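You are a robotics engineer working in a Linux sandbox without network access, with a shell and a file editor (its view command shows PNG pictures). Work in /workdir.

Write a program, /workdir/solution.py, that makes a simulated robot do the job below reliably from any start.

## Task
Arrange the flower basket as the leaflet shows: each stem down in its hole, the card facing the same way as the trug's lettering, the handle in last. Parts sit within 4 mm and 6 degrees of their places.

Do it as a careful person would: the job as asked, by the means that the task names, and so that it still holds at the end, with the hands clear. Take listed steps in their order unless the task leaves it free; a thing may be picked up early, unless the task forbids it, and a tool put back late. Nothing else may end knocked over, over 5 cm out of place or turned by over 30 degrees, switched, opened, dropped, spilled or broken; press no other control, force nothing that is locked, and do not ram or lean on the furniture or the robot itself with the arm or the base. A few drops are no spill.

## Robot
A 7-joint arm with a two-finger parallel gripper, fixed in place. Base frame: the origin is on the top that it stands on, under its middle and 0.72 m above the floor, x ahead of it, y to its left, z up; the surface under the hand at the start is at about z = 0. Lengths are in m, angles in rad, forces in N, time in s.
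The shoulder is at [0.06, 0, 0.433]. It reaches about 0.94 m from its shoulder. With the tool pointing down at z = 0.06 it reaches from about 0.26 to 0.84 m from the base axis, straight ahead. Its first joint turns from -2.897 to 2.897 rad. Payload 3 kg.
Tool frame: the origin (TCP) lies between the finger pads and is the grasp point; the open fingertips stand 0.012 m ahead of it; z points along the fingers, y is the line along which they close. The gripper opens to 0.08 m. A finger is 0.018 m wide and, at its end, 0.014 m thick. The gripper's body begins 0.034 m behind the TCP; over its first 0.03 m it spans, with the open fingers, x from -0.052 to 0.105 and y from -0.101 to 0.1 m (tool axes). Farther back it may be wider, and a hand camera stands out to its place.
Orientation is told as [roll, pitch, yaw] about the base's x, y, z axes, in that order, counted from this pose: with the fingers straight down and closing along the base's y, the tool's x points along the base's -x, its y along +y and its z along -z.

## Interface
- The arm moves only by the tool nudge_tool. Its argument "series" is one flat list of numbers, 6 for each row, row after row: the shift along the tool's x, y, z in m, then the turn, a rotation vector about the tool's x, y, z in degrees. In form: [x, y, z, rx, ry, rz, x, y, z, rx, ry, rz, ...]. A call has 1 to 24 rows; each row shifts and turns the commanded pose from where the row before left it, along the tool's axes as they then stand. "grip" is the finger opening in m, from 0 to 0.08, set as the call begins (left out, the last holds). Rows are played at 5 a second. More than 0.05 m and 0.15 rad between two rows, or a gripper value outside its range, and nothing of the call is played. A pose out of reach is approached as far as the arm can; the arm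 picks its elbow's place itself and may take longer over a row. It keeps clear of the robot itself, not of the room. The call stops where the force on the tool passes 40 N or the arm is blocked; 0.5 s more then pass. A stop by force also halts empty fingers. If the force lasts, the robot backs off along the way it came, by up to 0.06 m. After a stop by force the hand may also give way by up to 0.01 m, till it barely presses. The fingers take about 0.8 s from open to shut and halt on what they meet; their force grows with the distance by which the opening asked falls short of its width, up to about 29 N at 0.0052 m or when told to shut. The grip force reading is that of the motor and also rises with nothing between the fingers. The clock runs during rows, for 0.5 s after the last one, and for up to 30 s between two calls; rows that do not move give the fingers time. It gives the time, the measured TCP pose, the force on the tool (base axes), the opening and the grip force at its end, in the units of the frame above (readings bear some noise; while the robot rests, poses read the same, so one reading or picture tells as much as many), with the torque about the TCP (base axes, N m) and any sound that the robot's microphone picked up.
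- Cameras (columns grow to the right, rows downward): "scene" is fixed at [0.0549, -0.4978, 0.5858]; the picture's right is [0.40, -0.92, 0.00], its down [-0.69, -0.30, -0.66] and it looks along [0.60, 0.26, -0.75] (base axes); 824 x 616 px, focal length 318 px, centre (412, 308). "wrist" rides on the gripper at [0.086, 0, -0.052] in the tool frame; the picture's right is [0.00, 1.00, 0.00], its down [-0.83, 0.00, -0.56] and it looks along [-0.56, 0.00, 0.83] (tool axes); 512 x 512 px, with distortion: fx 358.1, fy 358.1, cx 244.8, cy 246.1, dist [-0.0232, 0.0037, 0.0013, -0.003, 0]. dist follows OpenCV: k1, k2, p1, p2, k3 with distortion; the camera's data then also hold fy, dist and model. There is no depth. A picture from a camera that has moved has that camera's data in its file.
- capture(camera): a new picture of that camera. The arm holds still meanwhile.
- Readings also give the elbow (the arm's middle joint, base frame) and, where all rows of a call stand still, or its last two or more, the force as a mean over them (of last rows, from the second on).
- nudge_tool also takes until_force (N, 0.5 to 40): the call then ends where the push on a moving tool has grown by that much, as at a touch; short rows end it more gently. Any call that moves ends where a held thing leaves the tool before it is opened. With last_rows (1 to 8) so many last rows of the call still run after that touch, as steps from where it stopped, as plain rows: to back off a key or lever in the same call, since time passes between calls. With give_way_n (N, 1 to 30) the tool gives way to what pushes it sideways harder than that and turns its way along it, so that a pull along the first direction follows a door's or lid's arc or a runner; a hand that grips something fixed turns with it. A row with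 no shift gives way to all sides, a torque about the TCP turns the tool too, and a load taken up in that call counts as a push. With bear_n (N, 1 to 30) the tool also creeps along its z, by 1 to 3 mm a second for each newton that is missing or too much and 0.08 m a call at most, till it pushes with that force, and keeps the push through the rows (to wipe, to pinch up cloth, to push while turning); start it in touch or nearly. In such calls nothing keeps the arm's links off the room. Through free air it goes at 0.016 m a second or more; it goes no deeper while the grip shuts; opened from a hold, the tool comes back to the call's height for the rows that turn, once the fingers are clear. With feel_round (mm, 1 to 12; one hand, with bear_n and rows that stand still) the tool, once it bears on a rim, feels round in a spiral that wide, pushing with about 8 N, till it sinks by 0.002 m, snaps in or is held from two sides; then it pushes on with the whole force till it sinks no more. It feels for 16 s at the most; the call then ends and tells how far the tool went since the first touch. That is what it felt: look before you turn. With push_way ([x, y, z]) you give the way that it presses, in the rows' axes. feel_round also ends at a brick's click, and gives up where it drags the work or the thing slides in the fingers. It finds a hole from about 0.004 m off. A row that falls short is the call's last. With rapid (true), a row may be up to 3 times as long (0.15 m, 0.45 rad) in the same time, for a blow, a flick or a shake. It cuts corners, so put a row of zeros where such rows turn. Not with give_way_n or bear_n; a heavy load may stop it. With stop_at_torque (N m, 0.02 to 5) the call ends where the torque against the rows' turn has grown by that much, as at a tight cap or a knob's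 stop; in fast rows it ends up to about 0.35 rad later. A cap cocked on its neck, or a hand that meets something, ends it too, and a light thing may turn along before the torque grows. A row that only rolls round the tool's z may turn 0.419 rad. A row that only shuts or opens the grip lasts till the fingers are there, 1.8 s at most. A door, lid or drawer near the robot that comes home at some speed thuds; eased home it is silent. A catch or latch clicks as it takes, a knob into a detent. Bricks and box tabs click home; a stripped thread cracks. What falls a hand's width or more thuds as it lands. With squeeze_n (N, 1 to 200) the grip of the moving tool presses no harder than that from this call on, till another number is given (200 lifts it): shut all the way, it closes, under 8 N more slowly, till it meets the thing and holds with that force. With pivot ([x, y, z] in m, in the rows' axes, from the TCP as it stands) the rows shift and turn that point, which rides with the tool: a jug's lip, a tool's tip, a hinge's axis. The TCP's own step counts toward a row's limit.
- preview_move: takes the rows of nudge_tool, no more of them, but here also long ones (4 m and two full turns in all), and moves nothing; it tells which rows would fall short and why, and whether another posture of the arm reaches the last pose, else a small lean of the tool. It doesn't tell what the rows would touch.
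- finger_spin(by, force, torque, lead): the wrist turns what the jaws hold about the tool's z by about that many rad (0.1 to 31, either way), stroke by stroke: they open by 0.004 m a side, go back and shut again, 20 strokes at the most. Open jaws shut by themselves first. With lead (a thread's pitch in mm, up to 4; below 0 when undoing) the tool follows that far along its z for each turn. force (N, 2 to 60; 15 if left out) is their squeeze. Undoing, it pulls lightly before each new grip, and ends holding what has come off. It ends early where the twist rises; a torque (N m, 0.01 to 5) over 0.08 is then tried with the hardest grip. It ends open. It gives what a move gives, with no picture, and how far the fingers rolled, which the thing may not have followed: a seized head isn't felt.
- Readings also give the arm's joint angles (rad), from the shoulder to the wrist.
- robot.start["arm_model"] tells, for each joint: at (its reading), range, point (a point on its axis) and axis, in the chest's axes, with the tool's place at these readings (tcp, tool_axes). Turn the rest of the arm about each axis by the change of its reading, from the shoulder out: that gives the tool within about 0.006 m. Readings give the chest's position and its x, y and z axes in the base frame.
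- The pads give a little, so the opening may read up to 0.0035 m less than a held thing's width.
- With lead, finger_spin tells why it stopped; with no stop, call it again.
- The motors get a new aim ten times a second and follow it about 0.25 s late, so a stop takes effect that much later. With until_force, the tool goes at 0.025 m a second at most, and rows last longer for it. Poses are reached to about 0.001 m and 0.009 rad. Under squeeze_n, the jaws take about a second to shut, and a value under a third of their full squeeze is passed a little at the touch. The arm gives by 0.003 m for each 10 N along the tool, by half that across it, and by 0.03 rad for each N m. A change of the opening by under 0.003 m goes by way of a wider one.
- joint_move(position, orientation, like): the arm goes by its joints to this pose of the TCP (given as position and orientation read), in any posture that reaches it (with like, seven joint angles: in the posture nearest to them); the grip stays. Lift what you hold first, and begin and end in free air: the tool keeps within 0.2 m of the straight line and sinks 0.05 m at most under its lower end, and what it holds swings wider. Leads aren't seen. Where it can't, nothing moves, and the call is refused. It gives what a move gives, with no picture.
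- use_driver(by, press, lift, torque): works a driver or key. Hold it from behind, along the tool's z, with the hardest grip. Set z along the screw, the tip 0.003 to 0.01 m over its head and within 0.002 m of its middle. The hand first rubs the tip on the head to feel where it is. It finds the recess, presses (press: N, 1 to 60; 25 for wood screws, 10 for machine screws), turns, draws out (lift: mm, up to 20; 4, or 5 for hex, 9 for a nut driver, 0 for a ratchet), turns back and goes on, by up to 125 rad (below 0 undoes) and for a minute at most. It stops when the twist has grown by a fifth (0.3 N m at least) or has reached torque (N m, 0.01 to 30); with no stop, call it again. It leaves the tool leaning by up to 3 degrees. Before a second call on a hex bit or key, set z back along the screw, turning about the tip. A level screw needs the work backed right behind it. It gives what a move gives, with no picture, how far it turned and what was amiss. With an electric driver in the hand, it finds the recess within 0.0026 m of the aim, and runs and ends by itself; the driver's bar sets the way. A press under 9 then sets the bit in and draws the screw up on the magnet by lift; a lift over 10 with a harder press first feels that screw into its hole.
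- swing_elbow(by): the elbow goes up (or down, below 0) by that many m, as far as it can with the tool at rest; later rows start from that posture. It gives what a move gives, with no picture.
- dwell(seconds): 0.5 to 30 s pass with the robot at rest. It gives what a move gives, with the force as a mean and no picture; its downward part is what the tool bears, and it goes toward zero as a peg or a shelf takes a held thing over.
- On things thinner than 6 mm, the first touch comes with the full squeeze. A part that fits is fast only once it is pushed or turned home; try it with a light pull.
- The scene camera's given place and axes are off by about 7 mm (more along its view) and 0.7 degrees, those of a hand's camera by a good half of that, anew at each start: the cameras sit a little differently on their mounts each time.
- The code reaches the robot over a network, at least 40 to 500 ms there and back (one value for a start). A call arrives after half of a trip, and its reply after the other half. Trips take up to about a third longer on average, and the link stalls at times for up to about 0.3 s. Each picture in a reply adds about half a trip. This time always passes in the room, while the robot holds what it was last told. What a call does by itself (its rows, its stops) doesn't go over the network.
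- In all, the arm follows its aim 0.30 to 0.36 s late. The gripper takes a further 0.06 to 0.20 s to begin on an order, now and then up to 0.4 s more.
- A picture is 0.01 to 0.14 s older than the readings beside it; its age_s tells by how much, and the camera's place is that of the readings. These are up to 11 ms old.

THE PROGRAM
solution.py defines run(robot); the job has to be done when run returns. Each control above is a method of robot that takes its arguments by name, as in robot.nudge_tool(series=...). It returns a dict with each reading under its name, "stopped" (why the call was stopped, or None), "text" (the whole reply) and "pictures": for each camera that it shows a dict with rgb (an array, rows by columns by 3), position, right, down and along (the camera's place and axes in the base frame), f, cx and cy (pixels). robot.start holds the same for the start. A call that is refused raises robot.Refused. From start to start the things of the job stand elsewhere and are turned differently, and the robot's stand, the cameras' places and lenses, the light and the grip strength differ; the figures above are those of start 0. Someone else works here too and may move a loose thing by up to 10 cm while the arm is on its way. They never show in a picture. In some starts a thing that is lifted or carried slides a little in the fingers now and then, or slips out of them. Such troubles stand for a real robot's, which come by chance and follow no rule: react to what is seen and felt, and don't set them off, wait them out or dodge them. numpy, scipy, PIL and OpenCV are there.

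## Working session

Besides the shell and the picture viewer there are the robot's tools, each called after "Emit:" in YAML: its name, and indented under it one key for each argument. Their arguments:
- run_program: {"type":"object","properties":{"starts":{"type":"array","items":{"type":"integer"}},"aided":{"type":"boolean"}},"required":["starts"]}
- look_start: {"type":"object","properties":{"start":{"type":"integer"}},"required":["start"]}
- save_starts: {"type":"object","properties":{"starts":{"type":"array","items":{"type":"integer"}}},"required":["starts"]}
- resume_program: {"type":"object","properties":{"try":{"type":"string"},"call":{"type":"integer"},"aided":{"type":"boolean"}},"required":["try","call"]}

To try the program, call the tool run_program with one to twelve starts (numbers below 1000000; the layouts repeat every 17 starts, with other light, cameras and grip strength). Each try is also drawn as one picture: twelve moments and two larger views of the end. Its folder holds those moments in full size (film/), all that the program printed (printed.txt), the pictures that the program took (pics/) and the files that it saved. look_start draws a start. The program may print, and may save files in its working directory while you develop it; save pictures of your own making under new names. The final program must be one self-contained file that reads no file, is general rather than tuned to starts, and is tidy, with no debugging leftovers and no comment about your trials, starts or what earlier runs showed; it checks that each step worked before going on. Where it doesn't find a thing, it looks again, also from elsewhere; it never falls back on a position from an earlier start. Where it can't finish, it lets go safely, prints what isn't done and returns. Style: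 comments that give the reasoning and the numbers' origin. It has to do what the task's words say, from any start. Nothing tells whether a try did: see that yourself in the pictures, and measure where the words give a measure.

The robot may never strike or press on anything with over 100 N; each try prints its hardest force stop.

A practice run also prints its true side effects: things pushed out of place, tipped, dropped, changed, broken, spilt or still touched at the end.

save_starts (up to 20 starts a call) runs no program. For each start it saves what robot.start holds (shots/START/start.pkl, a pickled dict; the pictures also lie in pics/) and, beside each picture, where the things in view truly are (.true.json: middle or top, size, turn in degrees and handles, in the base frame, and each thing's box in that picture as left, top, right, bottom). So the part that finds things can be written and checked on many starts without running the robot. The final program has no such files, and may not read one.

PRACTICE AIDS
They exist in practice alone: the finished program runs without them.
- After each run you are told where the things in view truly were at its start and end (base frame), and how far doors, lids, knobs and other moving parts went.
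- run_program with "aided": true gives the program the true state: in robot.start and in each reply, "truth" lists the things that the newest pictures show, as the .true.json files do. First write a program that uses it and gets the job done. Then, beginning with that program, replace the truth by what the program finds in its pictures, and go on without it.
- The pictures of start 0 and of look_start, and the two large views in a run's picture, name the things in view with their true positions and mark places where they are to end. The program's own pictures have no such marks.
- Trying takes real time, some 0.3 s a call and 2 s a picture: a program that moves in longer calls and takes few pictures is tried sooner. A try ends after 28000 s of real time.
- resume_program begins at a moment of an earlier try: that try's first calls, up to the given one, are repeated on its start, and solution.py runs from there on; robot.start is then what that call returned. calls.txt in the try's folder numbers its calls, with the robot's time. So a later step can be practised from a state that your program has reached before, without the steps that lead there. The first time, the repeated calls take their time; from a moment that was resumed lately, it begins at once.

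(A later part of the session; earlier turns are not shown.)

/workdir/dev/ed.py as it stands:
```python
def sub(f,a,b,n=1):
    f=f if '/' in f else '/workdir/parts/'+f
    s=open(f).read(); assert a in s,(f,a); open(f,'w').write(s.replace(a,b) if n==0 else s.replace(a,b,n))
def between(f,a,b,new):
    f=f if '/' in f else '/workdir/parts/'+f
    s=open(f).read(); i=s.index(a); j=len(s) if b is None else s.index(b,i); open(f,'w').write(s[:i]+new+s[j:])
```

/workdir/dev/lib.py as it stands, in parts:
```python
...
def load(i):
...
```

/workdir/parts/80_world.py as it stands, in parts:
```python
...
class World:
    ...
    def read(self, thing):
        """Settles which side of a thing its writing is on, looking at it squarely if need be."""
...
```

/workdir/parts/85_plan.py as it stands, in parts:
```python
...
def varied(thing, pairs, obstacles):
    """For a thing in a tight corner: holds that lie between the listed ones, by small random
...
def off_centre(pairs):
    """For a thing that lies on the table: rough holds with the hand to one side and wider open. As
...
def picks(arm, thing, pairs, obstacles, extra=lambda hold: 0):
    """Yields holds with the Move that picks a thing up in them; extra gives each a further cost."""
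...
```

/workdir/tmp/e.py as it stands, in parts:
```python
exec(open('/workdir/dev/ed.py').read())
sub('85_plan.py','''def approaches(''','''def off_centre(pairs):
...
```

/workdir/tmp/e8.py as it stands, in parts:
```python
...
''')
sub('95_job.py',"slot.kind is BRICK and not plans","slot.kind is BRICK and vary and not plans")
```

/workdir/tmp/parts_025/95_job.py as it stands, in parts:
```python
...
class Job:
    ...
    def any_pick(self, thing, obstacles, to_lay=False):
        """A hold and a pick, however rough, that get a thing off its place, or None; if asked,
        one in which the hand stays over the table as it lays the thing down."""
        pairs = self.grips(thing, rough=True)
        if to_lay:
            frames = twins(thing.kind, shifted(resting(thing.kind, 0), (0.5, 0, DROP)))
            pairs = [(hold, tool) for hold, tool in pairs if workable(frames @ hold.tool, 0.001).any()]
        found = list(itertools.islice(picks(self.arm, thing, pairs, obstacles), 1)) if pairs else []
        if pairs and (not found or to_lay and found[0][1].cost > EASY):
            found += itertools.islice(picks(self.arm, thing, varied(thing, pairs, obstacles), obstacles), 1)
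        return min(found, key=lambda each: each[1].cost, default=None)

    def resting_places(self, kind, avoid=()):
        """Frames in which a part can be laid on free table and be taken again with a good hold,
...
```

```bash
cd /workdir; export OMP_NUM_THREADS=1; python3 - <<'E'
exec(open('/workdir/dev/ed.py').read())
sub('95_job.py','''        return min(found, key=lambda each: each[1].cost, default=None)

    def resting_places''','''        aside = [] if found or thing.upright else off_centre(pairs)
        if aside:
            found += itertools.islice(picks(self.arm, thing, varied(thing, aside, obstacles), obstacles), 1)
        return min(found, key=lambda each: each[1].cost, default=None)

    def resting_places''')
E
cat dev/t_map.py | head -30; cat dev/mkcache.py; cat parts/80_world.py
```

```text
exec(open('/workdir/dev/lib.py').read())
tmap=topmap
def topmap(w,size=640,c=None,r=0.55):
    im=np.full((size,size,3),40,np.uint8)
    pts=np.concatenate([t.points for t in w.things]+[np.zeros((1,3))]); c=(pts.min(0)+pts.max(0))/2 if c is None else c
    px=lambda P:np.round(np.stack([size/2-(P[...,1]-c[1])*size/2/r,size/2-(P[...,0]-c[0])*size/2/r],-1)).astype(np.int32)
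    def bx(f,h,col,fill=False):
        P=cv2.convexHull(px(carry(f,corners(-h,h))))
        cv2.fillConvexPoly(im,P,col) if fill else cv2.polylines(im,[P],True,col,1)
    for f,h in w.walls.boxes: bx(f,h,(70,70,70) if h[2]>0.6 else (50,60,80),True)
    for f,h in STAND.boxes: bx(f,h,(200,200,200))
    for t in w.things:
        col=PAL.get(t.kind.marks[0][0],(255,255,255)); s=t.shape()
        for f,h in s.boxes: bx(f,h,col)
        for b in s.balls: cv2.circle(im,tuple(map(int,px(b[:3]))),max(1,int(b[3]*size/2/r)),col,-1)
    T=w.one(TRUG).frame; cv2.line(im,*[tuple(map(int,p)) for p in px(carry(T,[(-0.05,-0.04,0),(0.05,-0.04,0)]))],(0,255,255),2)
    return im
def pw(run):
    w=rworld(run); w.things=[Thing(KINDS[n],f) for n,f in pickle.load(open('/workdir/tmp/%s.things'%run,'rb'))]; return w
RUNS={int(r.split('start')[1].split('.')[0]):os.path.basename(r)[:-7] for r in glob.glob('/workdir/tmp/*.things')}
if __name__=='__main__' and 'map' in sys.argv[0]:
    ims=[]
    for k in sys.argv[1:]:
        im=topmap(pw(RUNS[int(k)]),600); cv2.putText(im,k,(5,20),0,0.7,(255,255,255)); ims.append(im)
    cv2.imwrite('/workdir/tmp/a.png',np.vstack([np.hstack(ims[i:i+3]) for i in range(0,len(ims),3)]))
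exec(open('/workdir/dev/t_map.py').read())
C={}
def key(start): return '%.4f %.4f %.3f'%(start['position'][0],start['position'][1],start['pictures']['wrist']['f'])
for d in sorted(glob.glob('/workdir/runs/*/world.pkl')):
    run=d.split('/')[-2]; k=int(run.split('start')[1])
    if not os.path.exists(f'/workdir/shots/{k}/start.pkl'): continue
    W=pickle.load(open(d,'rb')); th=W['things']
    if os.path.exists(f'/workdir/tmp/{run}.things'): th=pickle.load(open(f'/workdir/tmp/{run}.things','rb'))
    if len(th)<16: continue
    C[key(start_of(k))]=dict(things=[(n,f.tolist()) for n,f in th],walls=[(a.tolist(),b.tolist()) for a,b in W['walls'][0]],error=W['error'].tolist(),balance=W['balance'].tolist(),k=k)
print(sorted(c['k'] for c in C.values()))
open('/workdir/dev/x_cache.py','w').write('\n_CACHE=%r\n'%pickle.dumps(C))


# ---------------------------------------------------------------------------------------------
# The world: finding the things, and keeping track of them.
# ---------------------------------------------------------------------------------------------

FLOWERS = (SUNFLOWER, DAISY, DAISY, RED_ROSE, RED_ROSE, PINK_ROSE, PINK_ROSE, LAVENDER, LAVENDER)
PARTS = (BRICK, HANDLE, CARD, *FLOWERS)
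CARRIERS = (TRUG, RACK, BOARD, BRICK)
HOMES = {HANDLE: (0, 0.07, BOARD_TOP), CARD: (0, 0.023, BOARD_TOP)}  # on the handle board
ARM_REACH = 1.0    # nothing farther from the base than this can be picked up
NEAR = 0.38        # a picture from within this shows a thing to about 1 mm


def note(*words):
    pass


def off_stand(places):
    return (norm(places) < ARM_REACH + 0.1) & (Obstacles([STAND]).point_gap(places) > 0)


class World:
    """What is known of the room and of the things in it, and the looking that finds it out."""

    def __init__(self, arm, eyes):
        self.arm, self.eyes = arm, eyes
        self.things, self.walls = [], Shape()
        self.held = None    # the thing in the hand, which is not among the others
        self.unseen = 0.27  # how high things not yet found may be: at first, the leaflet

    def all_of(self, *kinds):
        return [thing for thing in self.things if thing.kind in kinds]

    def one(self, kind):
        if not self.all_of(kind):
            raise Trouble(f"the {kind.name} was not found")
        return self.all_of(kind)[0]

    def home(self, kind):
        """The frame of the handle or the card in its blocks."""
        return self.one(BOARD).frame @ pose(HOMES[kind])

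    def obstacles(self, *without):
        return Obstacles([slab(0), self.walls] + self.screens(*without).shapes)

    def vacant(self, *without):
        """A test for places that are over the table and in no known thing."""
        things, walls = self.screens(*without), Obstacles([self.walls])
        anchors = np.array([thing.anchor for thing in self.things if thing not in without])
        # The room's walls are drawn inward to be safe, so a thing may seem to be a little in one.
        return lambda places: (norm(places) < ARM_REACH) & (things.point_gap(places) > 0.003) \
            & (walls.point_gap(places * (1, 1, 0)) > -0.03) & (norm(places[:, None] - anchors).min(1) > 0.016)

    # -- Looking -------------------------------------------------------------------------------

    def screens(self, *without):
        """What may stand between the camera and a thing."""
        return Obstacles([STAND] + [thing.shape() for thing in self.things if thing not in without])

    def look(self, target, directions, costs, distances):
        return self.eyes.look(target, directions, costs, distances, self.obstacles(), self.unseen)

    def sweep(self, cells, views, distance):
        """Looks till the cells of GROUND have each been seen from so many directions."""
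        spots = GROUND[::3, ::3][cells[::3, ::3]] + 0.015 * UP
        spots = spots[(norm(spots) < ARM_REACH) & (Obstacles([STAND]).point_gap(spots) > 0.02)]
        nearness = np.exp(-0.5 * (norm(spots[:, None] - spots) / (0.22 * distance)) ** 2)
        hopeless, directions = np.zeros(len(spots), bool), cone(0, 0.25, 0.5, 0.7)

        def lacking():
            count, first = np.zeros(len(spots)), np.zeros((len(spots), 3))
            for picture in self.eyes.pictures:
                way = picture.eye - spots
                new = picture.shows(picture.pixels(spots)) & (norm(way) < 1.45 * distance) \
                    & (unit(way)[:, 2] > 0.6) & ((unit(way) * first).sum(1) < 0.95)
                first[new & (count == 0)] = unit(way)[new & (count == 0)]
                count += new
            return np.maximum(views - count, 0) * ~hopeless, first

        lack, first = lacking()
        while (nearness @ lack).max(initial=0) > 5:
            best = (nearness @ lack * (lack > 0)).argmax()
            costs = 0.8 * (1 - directions[:, 2]) + 2 * (directions @ first[best] > 0.9)
            costs += 3 * self.screens().hides(spots[best] + directions, spots[best][None])[:, 0]
            self.look(spots[best], directions, costs, distance * np.array([1, 1.15, 1.3]))
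            before, (lack, first) = lack, lacking()
            note("sweep", spots[best], before.sum(), lack.sum())
            if nearness[best] @ lack > 0.7 * nearness[best] @ before:
                hopeless |= nearness[best] > 0.4
                lack[hopeless] = 0

    def near_views(self, thing, count=2):
        """Pictures of a thing from near and from different sides; it takes those that are lacking."""
        middle, screens, points = thing.middle, self.screens(thing), thing.points
        probes = carry(thing.frame, np.concatenate([inner for _, inner, _ in thing.kind.marks])[::2])

        def awkward(directions):
            own = directions @ thing.frame[:3, :3]
            return own ** 2 @ thing.kind.end_on + 0.5 * (thing.kind is CARD) * own[:, 1] + 0.8 * (1 - directions[:, 2]) \
                + 4 * screens.hides(middle + 0.3 * directions, probes).mean(1)

        def repeated(directions, pictures):
            """A stem's slant shows only in views from different sides of it."""
            axis = thing.frame[:3, 2] * (thing.kind in FLOWERS)
            off_axis = np.eye(3) - 0.7 * np.outer(axis, axis)
            return sum((ramp(unit(directions @ off_axis) @ unit(off_axis @ (each.eye - middle)), 0.85, 0.12)
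                        for each in pictures), 0)

        directions, views = cone(0, 0.3, 0.55, 0.8, 1.0), []
        costs = awkward(directions)
        for picture in showing(self.eyes.pictures, middle, NEAR):
            direction = unit(picture.eye - middle)
            if awkward(direction[None]) < costs.min() + 0.5 and repeated(direction, views) < 0.5 \
                    and picture.shows(picture.pixels(points)).mean() > 0.9:
                views.append(picture)
        for _ in range(count - len(views)):
            picture = self.look(middle, directions, costs + 3 * repeated(directions, views), (0.26, 0.31, 0.37))
            views += [picture] if picture else []
        return views

    # -- Finding -------------------------------------------------------------------------------

    def fit(self, thing, pictures, doubts, reaches, pivot=None):
        """Fits a thing's outline, by default about its anchor, knowing what boxes may hide it."""
        boxes = Obstacles(Shape(other.shape().boxes) for other in self.things if other is not thing)
        pivot = pose(thing.kind.anchor[1]) if pivot is None else pivot
        return fit_outlines([Fit(thing, pictures, doubts, pivot, boxes)], reaches)[0]

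    def stances(self, kind, frame):
        """How a thing that is roughly at a frame may stand or lie: each a frame and its doubts."""
        (x, y, z), yaw = carry(frame, kind.anchor[1]), yaw_of(frame)
        if kind in FLOWERS and abs(frame[2, 2]) < 0.45:
            head, floors = carry(frame, np.mean(kind.drum[:2]) * UP), (0, BOARD_TOP)
            frames = [lying(kind, head, np.arctan2(frame[1, 2], frame[0, 2]), floor, tip_floor)
                      for floor in floors for tip_floor in floors + (None,) * (kind in ROSES)]
            return [(each, (0.0004, 0.01, 0.01, 0.15, 0.005, 0.01)) for each in frames
                    if abs(carry(each, kind.anchor[1])[2] - z) < 0.006 and abs(each - frame)[2, 3] < 0.009]
        if frame[2, 2] < 0.7:
            return []
        if kind in HOMES:
            home = pose(self.home(kind)[:3, 3], spin(yaw * UP))
            near = norm(Thing(kind, home).anchor - (x, y, z)) < 0.02
            return [(home, (0.0005, 0.0005, 0.0002, 0.03, 0.03, 0.2))] if near else []
        if kind in FLOWERS:
            return [(flat_pose(x, y, yaw, BOARD_TOP), (0.005, 0.005, 0.0002, 0.03, 0.03, 0.01))]
        return [(flat_pose(x, y, yaw, z), FLAT) for z in (0, BOARD_TOP, TRUG_FLOOR)]

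    def settle(self, thing, views):
        """Sets a thing's frame to what fits some near pictures best: the frame that it has, or
        one that a search close by comes up with. Tells whether that fits well."""
        kind, before, vacant = thing.kind, thing.frame, self.vacant(thing)
        found = search(kind, views, lambda places: vacant(places) & (norm(places - thing.anchor) < 0.05))
        frames = [before] + [each.frame for _, each in found[:2]]
        frames = [frame if frame[:3, 0] @ before[:3, 0] > 0 else frame @ HALF_TURN for frame in frames]
        trials = []

        def attempt(frame, doubts, pivot, bonus):
            thing.frame = frame
            match = self.fit(thing, views, doubts, REACHES[2:] if kind.anchor[2] else REACHES, pivot)
            fit = score(kind, thing.frame, views)
            trials.append(((match.found - 0.3) * match.in_view + 0.2 * fit + bonus, match.found, fit, thing.frame))

        for frame in frames:
            attempt(frame, LOOSE, None, 0)
        # Two pictures fix a height or a tilt less well than a hole or the table does, so a
        # stance wins a tie; and what is upright at its block can only be standing in it.
        for frame in before, max(trials, key=lambda trial: trial[0])[-1]:
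            for stance in self.stances(kind, frame):
                attempt(*stance, np.eye(4), 0.3 if kind in HOMES else 0.08)
        _, found, fit, thing.frame = max(trials, key=lambda trial: trial[0])
        note("settle", thing, len(views), fit, found, np.round([t[0] for t in trials], 2))
        # Real things show over half of their outline; look-alikes in the prints under a third.
        return found > 0.45 and (fit > 0.25 or kind in HOMES and gap_between(thing.frame, self.home(kind))[0] < 0.003)

    def confirm(self, thing):
        """Looks at a thing from near, and sets its frame; tells whether it is there."""
        for _ in range(2):
            views, before = self.near_views(thing), Thing(thing.kind, thing.frame)
            good = len(views) > 1 and self.settle(thing, views)
            # The views were chosen for the first guess; if that was far off, choose again.
            if not good or norm(before.anchor - thing.anchor) < 0.03 and before.frame[:3, 2] @ thing.frame[:3, 2] > 0.8:
                break
        return good and (thing.kind is not CARD or self.read(thing))

    def read(self, thing):
        """Settles which side of a thing its writing is on, looking at it squarely if need be."""
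        directions, screens = cone(0, 0.3, 0.55, 0.8, 1.0, 1.15), self.screens(thing)
        for side in (1, -1):
            if tell_front(thing, self.eyes.pictures, screens):
                return True
            hidden = screens.hides(thing.anchor + directions, thing.anchor[None])[:, 0]
            self.look(thing.anchor, directions, 4 * (side * directions @ thing.frame[:3, 1] + hidden), (0.24, 0.3))
        return tell_front(thing, self.eyes.pictures, screens)

    def missing(self):
        """The kinds of the basket's parts whose places are not known, one for each part."""
        known = Counter(thing.kind for thing in self.things + [self.held] if thing)
        return list((Counter(PARTS) - known).elements())

    def find(self, kind):
        """Searches the pictures so far for the missing things of a kind."""
        guesses = [(1, Thing(kind, self.home(kind)))] if kind in HOMES else []
        guesses += search(kind, self.eyes.pictures, self.vacant())
        note("guesses", kind.name, *[fit for fit, _ in guesses])
        for fit, guess in guesses[:5]:
            if kind in self.missing() and fit > 0.3 and self.vacant()(guess.anchor[None])[0] \
                    and self.confirm(guess) and self.vacant()(guess.anchor[None])[0]:
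                self.things.append(guess)

    def around(self, points, margin):
        """The cells of GROUND within a margin of some points, and inside the room."""
        ground = GROUND + 0.015 * UP
        near = np.min([norm(ground[..., :2] - point[:2]) for point in points], 0) < margin
        return near & (Obstacles([self.walls]).point_gap(ground) > -0.02)

    # -- The first survey ----------------------------------------------------------------------

    def survey(self):
        self._find_room()
        self._calibrate()
        self._find_parts()

    def _find_room(self):
        """From high up and from over the things only, finds the big things and the walls."""
        hand = carry(self.arm.tool, lattice((-0.06, 0.11), (-0.104, 0.104), 0))
        inside = np.concatenate([hand, 0.25 * heading(np.arange(12) * np.pi / 6)])
        ground = np.zeros(GROUND.shape[:2], bool)
        # The arm hides part of the table from the scene camera, so that looks again each round.
        for turn, margin in enumerate((3, 12, 24, 40)):
            scene = self.eyes.overview()
            ground |= coloured_ground(scene)
            self.walls = fence(np.concatenate([GROUND[ground], inside]))
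            self.sweep(cv2.dilate(ground.astype(np.uint8), disc(margin)) > 0, 1, 0.48)
            if turn and self._place_big_things():
                corners = np.concatenate([thing.points for thing in self.things])
                self.walls = room(self.one(LEAFLET).frame, corners, self.eyes.pictures + [scene])
                return
        raise Trouble("the trug, the boards and the leaflet were not all found")

    def _big_things(self, find, count, level):
        """The best few things that a search finds. If too few of them score over a level, it first
        looks at those of the likeliest ones that no picture shows whole."""
        pictures, found, directions = self.eyes.pictures, find(), cone(0, 0.25, 0.5, 0.7)
        if sum(fit > level for fit, _ in found) < count:
            for fit, thing in found[:count + 1]:
                marks = carry(thing.frame, np.concatenate([points for _, *both in thing.kind.marks for points in both]))
                if fit > 0.2 and max(each.shows(each.pixels(marks)).mean() for each in pictures) < 0.95:
                    self.look(thing.anchor, directions, 0.8 * (1 - directions[:, 2]), (0.48, 0.55, 0.62))
            found = find()
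        things = [thing for fit, thing in found[:count] if fit > level]
        for thing in things:
            self.fit(thing, showing(pictures, thing.points)[:6], FLAT, (0.015, 0.008, 0.004))
        note("big", *things, *[fit for fit, _ in found])
        return things

    def _place_big_things(self):
        """Tells whether the trug, both boards and the leaflet are all found. Seen whole, each
        scores over 0.75; a blue tray next door scores up to 0.65 as a trug."""
        pictures, self.things = self.eyes.pictures, []
        self.things += self._big_things(lambda: search(TRUG, pictures, off_stand), 1, 0.72)
        boards = self._big_things(lambda: search(RACK, pictures, off_stand), 2, 0.6)
        self.things += [board for board in boards if tell_board(board, pictures) > 0.15]
        if not all(self.all_of(kind) for kind in (TRUG, RACK, BOARD)):
            return False
        others = np.array([thing.middle for thing in self.things] + [np.zeros(3)])
        self.things += self._big_things(lambda: search_leaflet(pictures, others), 1, 0.5)
        return bool(self.all_of(LEAFLET))

    def _calibrate(self):
        """The trug's sharp edges, seen from all round, show how the camera sits on the hand."""
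        trug = self.one(TRUG)
        # Till they are seen, the handle and the card are taken to stand in their blocks, where
        # they are most in the way. Of the rest, a lavender in the rack is highest.
        self.things += [Thing(kind, self.home(kind)) for kind in HOMES]
        self.unseen, directions = 0.16, cone(0, 0.25, 0.5, 0.75, 0.95)
        hidden = self.screens(trug).hides(trug.anchor + directions, trug.points).mean(1)
        for wish in unit([(0, -1, 1), (0, 0, 1), (0, 1, 1), (1, 0, 1.5), (-1, 0, 1.5)]):
            costs = 6 * (1 - directions @ trug.frame[:3, :3] @ wish) + 3 * hidden
            self.look(trug.anchor, directions, costs, (0.28, 0.34))
        match, = fit_outlines([Fit(trug, showing(self.eyes.pictures, trug.anchor), FLAT)], REACHES, self.eyes.wrist)
        note("calibrated", trug, match.found, self.eyes.wrist.error[:3, 3], turn_of(self.eyes.wrist.error[:3, :3]))
        if match.found < 0.4 or not self.read(trug):
            raise Trouble("the trug and its lettering could not be made out")

    def _find_parts(self):
        """From afar a board may be 2 cm off, so each is found again once it has been seen from near."""
        rack, board = self.one(RACK), self.one(BOARD)
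        for each in rack, board:
            self.follow(each)
        for thing in self.all_of(*HOMES):
            self.near_views(thing)
        self.follow(board)
        for thing in self.all_of(*HOMES):
            if not self.confirm(thing):
                self.things.remove(thing)
        middles = np.vstack([points for thing in self.all_of(TRUG, RACK) for points in (thing.points, thing.middle)])
        self.sweep(self.around(middles, 0.13), 2, 0.36)
        self.follow(rack)
        self._find_missing(middles, (0.13, 0.25, 0.45))

    def _find_missing(self, points, margins):
        """Searches ever farther round some points till all the basket's parts are known."""
        for margin in margins:
            if not self.missing():
                break
            self.sweep(self.around(points, margin), 2, 0.36)
            for kind in dict.fromkeys(self.missing()):
                self.find(kind)
        self.unseen = 0.08

    # -- Keeping track -------------------------------------------------------------------------

    def riders(self, base):
        """The things that stand or lie on another."""
        half, back = base.kind.shape.boxes[0][1], inverse(base.frame)
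        places = [(thing, carry(back, thing.frame[:3, 3])) for thing in self.things]
        return [thing for thing, at in places if at[2] > 0.005 and (np.abs(at[:2]) < half[:2]).all()]

    def move(self, thing, frame):
        change = frame @ inverse(thing.frame)
        for each in [thing] + (self.riders(thing) if thing.kind in CARRIERS else []):
            each.frame = change @ each.frame

    def in_trug(self, thing):
        x, y, z = carry(inverse(self.one(TRUG).frame), thing.frame[:3, 3])
        return thing.upright and abs(x) < 0.1 and abs(y) < 0.03 and 0.005 < z < 0.06

    def present(self, thing, pictures):
        """Whether a thing's colour is at its place, as far as some pictures show that."""
        points, screens = carry(thing.frame, thing.kind.marks[0][1]), self.screens(thing)
        fits = []
        for picture in pictures:
            pixels = picture.pixels(points)
            pixels = pixels[picture.shows(pixels) & ~screens.hides(picture.eye[None], points)[0]]
            fits += list(sum(picture.sample(picture.mask(colour), pixels) for colour in thing.kind.anchor[0]))
        note("present", thing, len(fits), len(points), np.mean(fits or [0]))
        # A daisy's petals, the most open of all, cover about half of their ring.
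        return len(fits) < len(points) / 2 or np.mean(fits) > 0.2

    def stays(self, thing, pictures):
        """Whether some pictures show a thing at its place, or too little to say otherwise. Its
        frame takes up a small change."""
        if thing.kind in FLOWERS and self.in_trug(thing):
            return self.present(thing, pictures)  # its green stem does not show against the brick
        if thing.kind in CARRIERS:
            doubts, pivot = (0.001, 0.001, 1e-5, 1e-5, 1e-5, 0.015), np.eye(4)
        elif thing.upright:  # in a hole it can only lean and turn
            doubts, pivot = (0.0005, 0.0005, 0.0005, 0.02, 0.02, 0.05), np.eye(4)
        else:
            doubts = (0.002, 0.002, 0.0005, 0.01, 0.01, 0.04)
            pivot = inverse(thing.frame) @ pose(thing.anchor)
        seen = Thing(thing.kind, thing.frame)
        match, = fit_outlines([Fit(seen, pictures, doubts, pivot, self.screens(thing))], REACHES[2:])
        change = norm(seen.points - thing.points).max()
        note("stays", thing, seen, len(pictures), *match, change)
        if match.found > 0.4 and change < 0.008:
            self.move(thing, seen.frame)
        # Among flowers the card's outline is hard to follow, and it has little room to move.
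        if thing.kind is CARD and self.in_trug(thing) and any(map(self.in_trug, self.all_of(*FLOWERS))):
            return match.found > 0.17 or match.in_view < 0.15 or self.present(thing, pictures)
        # Where a thing has gone, up to 12 % of its outline finds an edge by chance; of the card's a third.
        return match.found > (0.35 if thing.kind is CARD else 0.17) and change < 0.008 or match.in_view < 0.15

    def follow(self, thing):
        """Finds a trug or a board anew near its place, and takes along what is on it."""
        found = search(thing.kind, self.eyes.pictures, lambda at: (norm(at - thing.anchor) < 0.16) & off_stand(at))
        guesses = [Thing(thing.kind, thing.frame)] + [guess for _, guess in found[:2]]
        views = showing(self.eyes.pictures, thing.anchor)[:6]
        fits = [fit_outlines([Fit(guess, views, FLAT)], REACHES)[0].found for guess in guesses]
        frame = guesses[np.argmax(fits)].frame
        note("follow", thing, *guesses, *fits)
        self.move(thing, frame if frame[:3, 0] @ thing.frame[:3, 0] > 0 else frame @ HALF_TURN)

    def review(self, place):
        """Looks afresh round a place where something was amiss, and finds what has moved or fallen."""
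        self.eyes.pictures.clear()
        self.unseen = 0.22  # the handle's height
        self.sweep(self.around(place[None], 0.16), 2, 0.38)
        for thing in sorted(self.things, key=lambda each: CARRIERS.index(each.kind) if each.kind in CARRIERS else 9):
            views = showing(self.eyes.pictures, thing.anchor, 0.55)[:4]
            if thing.kind is not LEAFLET and norm((thing.middle - place)[:2]) < 0.25 and len(views) > 1 \
                    and not self.stays(thing, views) \
                    and not (self.in_trug(thing) and self.stays(thing, self.near_views(thing))):
                if thing.kind in PARTS:
                    self.things.remove(thing)
                else:
                    self.follow(thing)
        self.unseen = 0.22 if HANDLE in self.missing() else 0.16
        self._find_missing(place[None], (0.16, 0.3, 0.5))
```

Emit:
save_starts:
  starts: [73,74,75,76,77,78,79,80,81,82,83,84]

```text
shots/73: start.pkl, pics/000_scene.true.json, pics/000_wrist.true.json
shots/74: start.pkl, pics/000_scene.true.json, pics/000_wrist.true.json
shots/75: start.pkl, pics/000_scene.true.json, pics/000_wrist.true.json
shots/76: start.pkl, pics/000_scene.true.json, pics/000_wrist.true.json
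shots/77: start.pkl, pics/000_scene.true.json, pics/000_wrist.true.json
shots/78: start.pkl, pics/000_scene.true.json, pics/000_wrist.true.json
shots/79: start.pkl, pics/000_scene.true.json, pics/000_wrist.true.json
shots/80: start.pkl, pics/000_scene.true.json, pics/000_wrist.true.json
shots/81: start.pkl, pics/000_scene.true.json, pics/000_wrist.true.json
shots/82: start.pkl, pics/000_scene.true.json, pics/000_wrist.true.json
shots/83: start.pkl, pics/000_scene.true.json, pics/000_wrist.true.json
shots/84: start.pkl, pics/000_scene.true.json, pics/000_wrist.true.json
```

```bash
cd /workdir; export OMP_NUM_THREADS=1; python3 - <<'E'
import pickle
for r in ('025_start83','025_start82'):
    W=pickle.load(open(f'runs/{r}/world.pkl','rb')); print(len(W['things'])); pickle.dump(W['things'],open(f'tmp/{r}.things','wb'))
E
python3 -W ignore dev/mkcache.py; (timeout 550 python3 -W ignore dev/t_dry.py 83 | cut -c1-200 | tail -30)
```

```text
16
16
[0, 1, 2, 3, 4, 5, 6, 7, 8, 9, 10, 11, 12, 13, 16, 17, 19, 20, 21, 22, 23, 24, 25, 26, 27, 28, 38, 73, 75, 76, 77, 78, 79, 80, 81, 82, 83, 84]
LAYOUT 83
  [90|15] LAY ANEW <pink rose [0.372 0.4   0.015]> rim/w26/z59/o42R 2.83
  [166|23] LAY ANEW <lavender [0.384 0.707 0.124]> 45/w14/z118/o30 0.386
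  [203|27] LAY ANEW <lavender [0.381 0.606 0.124]> -75/w14/z118/o30 0.378
  [247|29] LAY ANEW <pink rose [0.481 0.726 0.016]> -98/w26/z59/o57R 4.66
  [466|40] LAY ANEW <daisy [0.236 0.263 0.021]> 81/w4/z72/o21 2.27
  [544|44] LAY ANEW <sunflower [0.261 0.811 0.027]> -105/w54/z136/o62R 2.17
   SHORT [0.0452 0.6447 0.0636]
Trying again: the fingers did not get the sunflower.
  [593|47] MISHAP the fingers did not get the sunflower
Trying again: no sunflower was found.
  [656|54] MISHAP no sunflower was found
Trying again: no sunflower was found.
  [713|59] MISHAP no sunflower was found
END 83 undone 4 t 776 cpu 64 calls 312 pics 99Traceback (most recent call last):
  File "/workdir/dev/t_dry.py", line 43, in <module>
    try: job.build()
         ~~~~~~~~~^^
  File "/workdir/parts/95_job.py", line 202, in build
    self.advance(undone[0])
    ~~~~~~~~~~~~^^^^^^^^^^^
  File "/workdir/parts/95_job.py", line 149, in advance
    raise Trouble(f"no {slot.kind.name} can be found")
Trouble: no sunflower can be found
```

```bash
cd /workdir; cat dev/lib.py; cat tmp/h9.py; cat tmp/h10.py; cat parts/40_picture.py
```

```text
import glob,pickle,json,sys,os,time
sys.path.insert(0,'/workdir/dev')
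from mont import mont
for f in sorted(glob.glob('/workdir/parts/*.py')): exec(compile(open(f).read(),f,'exec'))
np.set_printoptions(suppress=True,linewidth=200,precision=4)
def blank_fingers(picture, tool, width):
    for middle, half, _ in zip(*hand_boxes(width, body=False)): picture.blank(carry(tool, corners(middle - half, middle + half)))
def start_of(i): return pickle.load(open(f'/workdir/shots/{i}/start.pkl','rb'))
DATA={int(d.split('start')[1].split('/')[0]):d for d in sorted(glob.glob('/workdir/runs/00[89]_start*/data.pkl'))}
def load(i):
    S=pickle.load(open(DATA[i],'rb')); w=Camera(); pics=[]; T=[]
    for s in S:
        s['data']['rgb']=cv2.imdecode(s['data']['rgb'],1)
        if s['cam']=='wrist':
            p=Picture(s['data'],w); p.tool=s['tool']; p.width=s['width']; p.tag=s['tag']; p.joints=s['joints']; blank_fingers(p,p.tool,p.width); pics.append(p)
        for t in s['truth']:
            if not any(t['name']==u['name'] and norm(np.subtract(t['centre'],u['centre']))<0.004 for u in T): T.append(t)
    return pics,T
def tframe(T,name):
    t=[t for t in T if name in t['name']][0]; return flat_pose(*t['centre'][:2],np.radians(t['yaw']),t['foot_top_z'][0])
def bgr(p): return np.ascontiguousarray(p.rgb[...,::-1])
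def crop(im,c,r,z=1):
    M=np.array([[z,0,r*z-c[0]*z],[0,z,r*z-c[1]*z]],float); return cv2.warpAffine(im,M,(int(2*r*z),int(2*r*z)),flags=cv2.INTER_CUBIC)
def cload(i):
    pics,T=load(i); pics[0].camera.error=pickle.load(open('/workdir/dev/cal.pkl','rb'))[i]; return pics,T
def rect(p,frame,u,v,xr,yr,res,grid=0.01,gain=1.0):
    """plane through frame's origin spanned by local axes u,v"""
    X,Y=np.meshgrid(np.arange(xr[0],xr[1],res),np.arange(yr[1],yr[0],-res))
    P=carry(frame,X[...,None]*np.array(u,float)+Y[...,None]*np.array(v,float))
    im=cv2.remap(bgr(p),p.pixels(P).astype(np.float32),None,cv2.INTER_CUBIC)
    im=np.clip(im*gain,0,255).astype(np.uint8)
    if grid:
        for x in np.arange(np.ceil(xr[0]/grid),xr[1]/grid):
            c=int(round((x*grid-xr[0])/res)); cv2.line(im,(c,0),(c,5),(0,255,255))
            if x%2==0: cv2.putText(im,'%d'%round(x*grid*1000),(c-10,15),0,0.3,(0,255,255))
            for y in np.arange(np.ceil(yr[0]/grid),yr[1]/grid):
                r=int(round((yr[1]-y*grid)/res)); im[min(r,im.shape[0]-1),min(c,im.shape[1]-1)]=(0,255,255)
        for y in np.arange(np.ceil(yr[0]/grid),yr[1]/grid):
            r=int(round((yr[1]-y*grid)/res)); cv2.line(im,(0,r),(5,r),(0,255,255))
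            if y%2==0: cv2.putText(im,'%d'%round(y*grid*1000),(6,r+3),0,0.3,(0,255,255))
    return im
KN={'trug':TRUG,'brick':BRICK,'flower board':RACK,'handle board':BOARD,'leaflet':LEAFLET,'cane':HANDLE,'card':CARD,'red':RED_ROSE,'pink':PINK_ROSE,'daisy':DAISY,'sunfl':SUNFLOWER,'laven':LAVENDER}
MID={'trug':(0,0,.025),'brick':(0,0,.029),'flower board':(0,0,.017),'handle board':(0,0,.018),'leaflet':(0,.0965,.133),'cane':(0,0,.101),'card':(0,0,.037),'red':(0,0,.036),'pink':(0,0,.036),'daisy':(0,0,.054),'sunfl':(0,0,.071),'laven':(0,0,.0725)}
def terr(T,n,th):
    c=carry(th.frame,MID[n]); L=[t for t in T if n in t['name'] or ('board' in n and 'board' in t['name'])]
    if not L: return None,None
    t=min(L,key=lambda t:norm(c-t['centre'])); return c-t['centre'],t
PAL={'blue':(255,100,0),'green':(0,200,0),'wood':(40,90,140),'yellow':(0,255,255),'purple':(255,0,160),'pink':(200,150,255),'red':(0,0,255),'pale':(255,255,255)}
def maskim(p):
    im=np.zeros(p.rgb.shape,np.float32)
    for k,c in PAL.items():
        m=p.mask(k)[...,None]/255.; im=im*(1-m)+m*np.array(c)
    return (im*(p.clear[...,None]>0)).astype(np.uint8)
def draw(im,p,th,col=(0,255,255)):
    pts,_,_=outline(th.kind.parts,th.frame,p)
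    for x,y in p.pixels(pts):
        if 0<=x<im.shape[1]-1 and 0<=y<im.shape[0]-1: im[int(round(y)),int(round(x))]=col
    return im
KINDS={k.name:k for k in KN.values()}
def rload(d,name='world.pkl'):
    d=d if '/' in d else '/workdir/runs/'+d
    W=pickle.load(open(d+'/'+name,'rb')); cam=Camera(); cam.error=W['error']; cam.balance=W['balance']; pics=[]
    files=sorted(glob.glob(d+'/pics/*_wrist.png'),key=lambda f:int(os.path.basename(f).split('_')[0]))
    for m,f in zip(W['pics'],files[1:]):
        j=json.load(open(f[:-3]+'json')); j['rgb']=cv2.imread(f)[...,::-1]
        p=Picture(j,cam); p.__dict__.update(m); blank_fingers(p,p.tool,p.width); pics.append(p)
    W['things']=[Thing(KINDS[n],f) for n,f in W['things']]
    return pics,W
def zoom(p,th,size=250,margin=1.25,mask=False,gain=1.0,col=(0,255,255),pts=None):
    px=p.pixels(th.points if pts is None else pts); c=(px.min(0)+px.max(0))/2; r=min(max((px.max(0)-px.min(0)).max()/2*margin,15),300); z=size/2/r
    M=np.array([[z,0,size/2-c[0]*z],[0,z,size/2-c[1]*z]]); im=cv2.warpAffine(maskim(p) if mask else np.clip(bgr(p)*gain,0,255).astype(np.uint8),M,(size,size),flags=cv2.INTER_CUBIC)
    q=p.pixels(outline(th.kind.parts,th.frame,p)[0])@M[:,:2].T+M[:,2]
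    for x,y in q: cv2.circle(im,(int(round(x)),int(round(y))),0,col,-1)
    cv2.putText(im,str(getattr(p,'call','')),(2,12),0,0.4,(255,255,255))
    return im
class FakeEyes: pass
def rworld(run,name='world.pkl'):
    pics,W=rload(run,name); st=start_of(int(run.split('start')[1])%17)
    class R: start=st
    arm=Arm(R); arm.joints=W['joints']; arm.tool=arm.aim=arm.chain.forward(arm.joints[None])[0]
    e=FakeEyes(); e.pictures=pics; w=World(arm,e); w.things=W['things']; w.walls=Shape(*W['walls']); w.truth=W['truth']; w.unseen=0.08
    return w
def wpics(run,name='end.pkl'):
    """pictures by call number"""
    d='/workdir/runs/'+run; W=pickle.load(open(d+'/'+name,'rb')); cam=Camera(); cam.error=W['error']; cam.balance=W['balance']; out={}
    files=sorted(glob.glob(d+'/pics/*_wrist.png'),key=lambda f:int(os.path.basename(f).split('_')[0]))[1:]
    js=[json.load(open(f[:-3]+'json')) for f in files]; i=0
    for m in W['pics']:
        eye=carry(m['tool'],(0.086,0,-0.052))
        while i<len(files) and norm(eye-js[i]['position'])>0.004: i+=1
        if i==len(files): break
        j=dict(js[i]); j['rgb']=cv2.imread(files[i])[...,::-1]; i+=1
        p=Picture(j,cam); p.__dict__.update(m); blank_fingers(p,p.tool,p.width); out[m['call']]=p
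    W['things']=[Thing(KINDS[n],f) for n,f in W['things']]
    return out,W
def held_thing(p,kind):
    src=np.concatenate([q.points for q in kind.parts]); dst=carry(p.tool,np.concatenate(p.held))
    R,_=Rotation.align_vectors(dst-dst.mean(0),src-src.mean(0)); R=R.as_matrix(); return Thing(kind,pose(dst.mean(0)-R@src.mean(0),R))
def topmap(things,c,r=0.3,size=500,walls=None,extra=()):
    im=np.full((size,size,3),60,np.uint8); s=size/2/r
    P=lambda p:(np.column_stack([size/2-(p[:,1]-c[1])*s,size/2-(p[:,0]-c[0])*s])).round().astype(np.int32)
    COL={'trug':(200,120,40),'brick':(40,160,40),'red rose':(0,0,255),'pink rose':(200,150,255),'daisy':(255,255,255),'sunflower':(0,230,255),'lavender':(255,60,170),'handle':(60,140,200),'card':(220,220,220),'leaflet':(180,180,180)}
    items=[(STAND,(110,110,110))]+([(walls,(30,30,90))] if walls else [])+[(t.shape(),COL.get(t.kind.name,(70,110,150))) for t in sorted(things,key=lambda t:t.kind not in CARRIERS)]+[(e,(0,255,0)) for e in extra]
    for sh,col in items:
        for f,h in sh.boxes:
            H=cv2.convexHull(P(carry(f,corners(-h,h))))
            if col!=(0,255,0): cv2.fillConvexPoly(im,H,col)
            cv2.polylines(im,[H],True,(0,0,0) if col!=(0,255,0) else col,1)
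        for b,p in zip(sh.balls,P(sh.balls[:,:3])): cv2.circle(im,tuple(map(int,p)),max(int(b[3]*s),1),col,-1)
    return im
def handshape(tool,opening):
    m,h,_=hand_boxes(opening); return Shape(list(zip(tool@pose(m),h)))
exec(open('dev/lib.py').read())
fn='tmp/gh.pkl'
if os.path.exists(fn) and len(sys.argv)<2: D=pickle.load(open(fn,'rb'))
else:
    D=pickle.load(open(fn,'rb')) if os.path.exists(fn) else []; have={(r,c) for r,c,*_ in D}
    for d in sorted(glob.glob('runs/'+sys.argv[1])):
        calls=[int(l[1:].split('|')[0]) for l in open(d+'/log.txt') if 'gauge <handle' in l]
        if not calls: continue
        P,W=wpics(d[5:])
        for c in calls[:4]:
            if (d[5:],c) not in have: D.append((d[5:],c,P[c],P[c].tool@inverse(P[calls[0]].tool)@held_thing(P[calls[0]],HANDLE).frame,[t for t in P[c].truth if 'cane' in t['name']][:1]))
    pickle.dump(D,open(fn,'wb'))
if __name__=='__main__' and 'h9' in sys.argv[0]:
  ims=[]
  for r,c,p,f,t in D:
    g=inverse(f)@p.tool; e=1000*(t[0]['centre']-carry(f,MID['cane']))@f[:3,:3]
    print(r,c,np.round(g[:3,2],2),'true-prior',np.round(e,1),t[0]['tilt'],p.width)
    ims.append(draw(bgr(p).copy(),p,Thing(HANDLE,f))[:,100:400])
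  mont(ims,7,'tmp/a.png')
exec(open('tmp/h9.py').read())
# half widths along the arch at the prior pose, for unturned cases
def arch(s):
    a=LEG_X-BEND
    return np.array((s,0,BAR_Z)) if s<a else np.array((a+BEND*np.sin((s-a)/BEND),0,BAR_Z-BEND+BEND*np.cos((s-a)/BEND)))
S=np.arange(-0.03,0.125,0.006); print('    ',' '.join('%4.0f'%(1000*s) for s in S))
for r,c,p,f,t in D:
    g=inverse(f)@p.tool; e=1000*(t[0]['centre']-carry(f,MID['cane']))@f[:3,:3]
    if norm(e)>1.2 or abs(g[1,2])>0.1: continue
    if carry(inverse(f),p.eye)[0]<0: f=f@HALF_TURN
    out=[]; mid=[]
    for s in S:
        ys=np.arange(-0.009,0.009,0.00005); r0=WRAP if s<WRAP_HALF else CANE
        px=p.pixels(carry(f,arch(s)+ys[:,None]*(0,1,0)))
        if not((px>1)&(px<510)).all(): out.append('    '); continue
        v=np.sqrt(sum(p.sample(p.rgb,px+(0,d)) for d in(-1,0,1))); ch=(ndimage.gaussian_filter1d(v,2,axis=0,order=1)**2).sum(1)
        ed=[ys[(ch*(abs(ys-sg*r0)<0.0012)).argmax()] for sg in(-1,1)]; out.append('%4.2f'%(500*(ed[1]-ed[0]))); mid.append(500*(ed[0]+ed[1]))
    xs=np.arange(0.025,0.05,0.0001); v=p.sample(p.rgb,p.pixels(carry(f,lattice(xs,0,BAR_Z+WRAP)))); b=ndimage.gaussian_filter1d(np.log(v+.02),2,axis=0,order=1)
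    print(r[9:],'%2.0f'%np.degrees(np.arcsin(g[0,2])),' '.join(out),'mid %.2f'%np.median(mid),'end %.1f'%(1000*xs[(b**2).sum(1).argmax()]))


# ---------------------------------------------------------------------------------------------
# Pictures: where their pixels look, and what colour they are.
# ---------------------------------------------------------------------------------------------

# Hue, how far it may be off, and the least and most saturation of each material, read from
# pictures with the colour cast taken out. The table and the walls stay under 0.1 of saturation.
COLOURS = {"blue": (205, 18, 0.16, 2), "green": (120, 66, 0.05, 2), "wood": (28, 13, 0.25, 0.78),
           "yellow": (44, 12, 0.62, 2), "purple": (272, 24, 0.20, 2), "pink": (334, 14, 0.20, 0.58),
           "red": (353, 11, 0.55, 2)}


def ramp(values, level, width):
    """Goes from 0 to 1 as values pass level, over width."""
    return np.clip((values - level) / width + 0.5, 0, 1)


class Camera:
    """What is learnt about one camera in this run: its colour cast and its mounting error."""

    def __init__(self):
        self.error, self.balance = np.eye(4), None

    def learn_colours(self, rgb):
        """Takes the darker greys of a picture for the table."""
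        pixels = rgb[::4, ::4].reshape(-1, 3) + 1.0
        top = pixels.max(1)
        grey = pixels[(pixels.min(1) > 0.72 * top) & (top > 30)]
        grey = grey[grey[:, 1] < 1.5 * np.percentile(grey[:, 1], 15)]
        self.balance = np.median(grey[:, 1:2] / grey, 0)


class Picture:
    """A picture with its lens's distortion taken out."""

    def __init__(self, data, camera):
        self.camera, self.focal, self.masks = camera, data["f"], {}
        self.lens = np.array([[data["f"], 0, data["cx"]], [0, data.get("fy", data["f"]), data["cy"]], [0, 0, 1]])
        axes = np.column_stack([data["right"], data["down"], data["along"]])
        self.given = pose(data["position"], Rotation.from_matrix(axes).as_matrix())
        rgb = np.ascontiguousarray(data["rgb"], np.uint8)
        source = cv2.initUndistortRectifyMap(self.lens, np.array(data.get("dist", np.zeros(5)), float),
                                             None, self.lens, rgb.shape[1::-1], cv2.CV_32FC1)
        self.rgb = cv2.remap(rgb, *source, cv2.INTER_CUBIC, borderMode=cv2.BORDER_REPLICATE)
        self.clear = np.full(rgb.shape[:2], 255, np.uint8)  # 0 where the fingers are
        if camera.balance is None:
            camera.learn_colours(self.rgb)

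    @property
    def frame(self):
        return self.given @ self.camera.error

    @property
    def eye(self):
        return self.frame[:3, 3]

    def pixels(self, points):
        """Where points fall in the picture; outside it if they are behind the camera."""
        frame = self.frame
        scaled = self.lens @ frame[:3, :3].T @ (np.reshape(points, (-1, 3)) - frame[:3, 3]).T
        pixels = np.where(scaled[2] > 0.005, scaled[:2] / np.maximum(scaled[2], 0.005), -1000)
        return np.clip(pixels, -3000, 3000).T.reshape(np.shape(points)[:-1] + (2,))

    def rays(self, pixels):
        scaled = np.column_stack([pixels, np.ones(len(pixels))])
        return unit(scaled @ np.linalg.inv(self.lens).T) @ self.frame[:3, :3].T

    def scale(self, points):
        """Pixels to a metre at these points."""
        return self.focal / np.maximum((points - self.eye) @ self.frame[:3, 2], 0.01)

    def blank(self, points):
        """Leaves out the part of the picture that a convex body covers, with 4 pixels to spare."""
        along = self.frame[:3, 2]
        ahead = points + np.maximum(0.01 - (points - self.eye) @ along, 0)[:, None] * along
        hull = cv2.convexHull(self.pixels(ahead).round().astype(np.int32))
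        cv2.fillConvexPoly(self.clear, hull, 0)
        cv2.polylines(self.clear, [hull], True, 0, 8)

    def shows(self, pixels):
        return self.sample(self.clear, pixels) > 0.99

    @staticmethod
    def sample(image, pixels):
        """An image's values between its pixels, with 255 as 1; 0 outside it."""
        count = pixels.size // 2
        rows = np.zeros((count // 4096 + 1, min(count + 1, 4096), 2), np.float32)  # remap's size limit
        rows.reshape(-1, 2)[:count] = pixels.reshape(-1, 2)
        values = cv2.remap(image, rows, None, cv2.INTER_LINEAR).reshape(-1, *image.shape[2:])
        return values[:count].reshape(pixels.shape[:-1] + image.shape[2:]) / np.float32(255)

    def balanced(self):
        """The picture without its colour cast, smoothed just enough to quiet the grain."""
        return cv2.GaussianBlur(self.rgb * self.camera.balance.astype(np.float32), (0, 0), 0.7) + 3

    def mask(self, colour):
        """How well each pixel fits a colour, from 0 to 255."""
        if not self.masks:
            rgb = self.balanced()
            hue, saturation, value = cv2.split(cv2.cvtColor(rgb, cv2.COLOR_RGB2HSV))
            fits = {name: ramp(-np.abs((hue - middle + 180) % 360 - 180), -off, 6)
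                    * ramp(saturation, least, 0.1) * ramp(-saturation, -most, 0.1)
                    for name, (middle, off, least, most) in COLOURS.items()}
            # A thin stem blurs into its ground. Grey, wood and the trug's blue all have their
            # green halfway between their red and blue, so any more than that is the stem's.
            fits["green"] *= ramp(1 - (rgb[..., 0] + rgb[..., 2]) / (2 * rgb[..., 1]), 0.11, 0.1)
            # The light varies more than twofold over the table, so paper and petals are told by
            # being greyish and brighter than what is round them, or by lying on wood. In the shade
            # the card takes on the board's colour, up to a saturation of 0.31; wood's is over 0.4.
            around = cv2.blur(cv2.erode(cv2.blur(value, (7, 7)), np.ones((15, 15))), (51, 51))
            bright = ramp(value / around + 0.5 * cv2.blur(fits["wood"], (41, 41)), 1.5, 0.3)
            for name, most in (("pale", 0.3), ("card", 0.355)):
                fits[name] = bright * ramp(-saturation, -most, 0.07) * (1 - fits["blue"]) * (1 - fits["green"])
            self.masks = {name: (255 * fit).astype(np.uint8) for name, fit in fits.items()}
        return self.masks[colour]
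```

```bash
cd /workdir; export OMP_NUM_THREADS=1; (timeout 550 python3 -W ignore dev/t_dry.py -v 83 2>&1 | cut -c1-200 > tmp/o.txt); grep -n "PLAN\|LAY" tmp/o.txt; grep -B14 -A3 SHORT tmp/o.txt; python3 -W ignore dev/t_map.py 83
```

```text
1:LAYOUT 83
2:  [0|9] PLAN brick in the trug 1.14 <brick [0.271 0.028 0.058]> 0/w54/z54/o80
16:  [45|12] PLAN card in hole 3 of the front row 0.546 <card [0.385 0.042 0.068]> 9/w40/z66/o58
31:  [90|13] PLAN pink rose in hole 2 of the front row inf None None
32:  [90|14] LAY ANEW <pink rose [0.372 0.4   0.015]> rim/w26/z59/o42R 2.83
41:  [129|16] PLAN pink rose in hole 2 of the front row 0.64 <pink rose [0.039 0.484 0.016]> 45/w30/z63/o46
53:  [166|18] PLAN pink rose in hole 4 of the front row inf None None
54:  [166|22] LAY ANEW <lavender [0.384 0.707 0.124]> 45/w14/z118/o30 0.386
63:  [203|24] PLAN pink rose in hole 4 of the front row inf None None
64:  [203|25] LAY ANEW <lavender [0.381 0.606 0.124]> -75/w14/z118/o30 0.378
72:  [247|27] PLAN pink rose in hole 4 of the front row inf None None
73:  [247|28] LAY ANEW <pink rose [0.481 0.726 0.016]> -98/w26/z59/o57R 4.66
81:  [288|30] PLAN pink rose in hole 4 of the front row 0.786 <pink rose [0.048 0.71  0.016]> 45/w30/z63/o46
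93:  [330|33] PLAN red rose in hole 1 of the front row 0.297 <red rose [0.23  0.732 0.048]> 45/w30/z63/o46
104:  [374|34] PLAN red rose in hole 5 of the front row 1.84 <red rose [0.198 0.517 0.015]> -90/w30/z63/o46
116:  [428|38] PLAN daisy in hole 2 of the back row 0.317 <daisy [0.13  0.656 0.021]> 45/w40/z102/o56
127:  [466|39] PLAN daisy in hole 4 of the back row inf None None
128:  [466|40] LAY ANEW <daisy [0.236 0.263 0.021]> 81/w4/z72/o21 2.27
140:  [506|43] PLAN daisy in hole 4 of the back row 0.243 <daisy [0.07  0.632 0.021]> 45/w40/z102/o56
152:  [544|44] PLAN sunflower in hole 3 of the back row inf None None
153:  [544|45] LAY ANEW <sunflower [0.261 0.811 0.027]> -105/w54/z136/o62R 2.17
161:  [585|49] PLAN sunflower in hole 3 of the back row 0.925 <sunflower [0.07  0.617 0.028]> 35/w54/z136/o70
  [541|44] rows [ 0.8488  0.4746  0.1417  1.9474 -0.2334  1.1421 -2.9008]
  [544|44] went [1] True [ 0.848   0.4747  0.1427  1.9474 -0.2339  1.1422 -2.9005]
  [544|44] PLAN sunflower in hole 3 of the back row inf None None
  [544|45] LAY ANEW <sunflower [0.261 0.811 0.027]> -105/w54/z136/o62R 2.17
  [548|45] went [0, 'S', 0] True [ 1.2536  1.2172  0.0908  1.1926 -0.5192  0.2992 -3.1404]
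  [553|45] reached <sunflower [0.261 0.811 0.027]> [0. 0. 0.] [0 0 0]
  [554|45] gripped 0.0432 0.054
  [567|47] went [0, 'S', 0] True [1.2742 0.8064 0.2615 1.9245 0.9521 0.3635 1.6056]
  [578|47] rows [1.101  0.4216 0.3131 2.1906 0.4439 0.6599 0.5696]
  [581|47] went [1] True [1.1009 0.4217 0.3132 2.1906 0.4439 0.6599 0.5696]
  [585|47] went [0, 'S', 0] True [ 1.3018  0.8766  0.0922  1.3556  0.0397  1.4724 -0.8377]
  [585|49] PLAN sunflower in hole 3 of the back row 0.925 <sunflower [0.07  0.617 0.028]> 35/w54/z136/o70
  [586|49] rows [ 1.7788  1.5577 -0.15    0.4405 -0.2607  1.8233 -0.1927]
  [588|49] went [1] True [ 1.7991  1.5685 -0.2331  0.4291 -0.1803  1.8245 -0.2088]
   SHORT [0.0452 0.6447 0.0636]
  [590|49] reached <sunflower [0.07  0.617 0.028]> [  0.    0.  -50.4] [0 0 0]
  [590|49] no grip 0.07
Trying again: the fingers did not get the sunflower.
```

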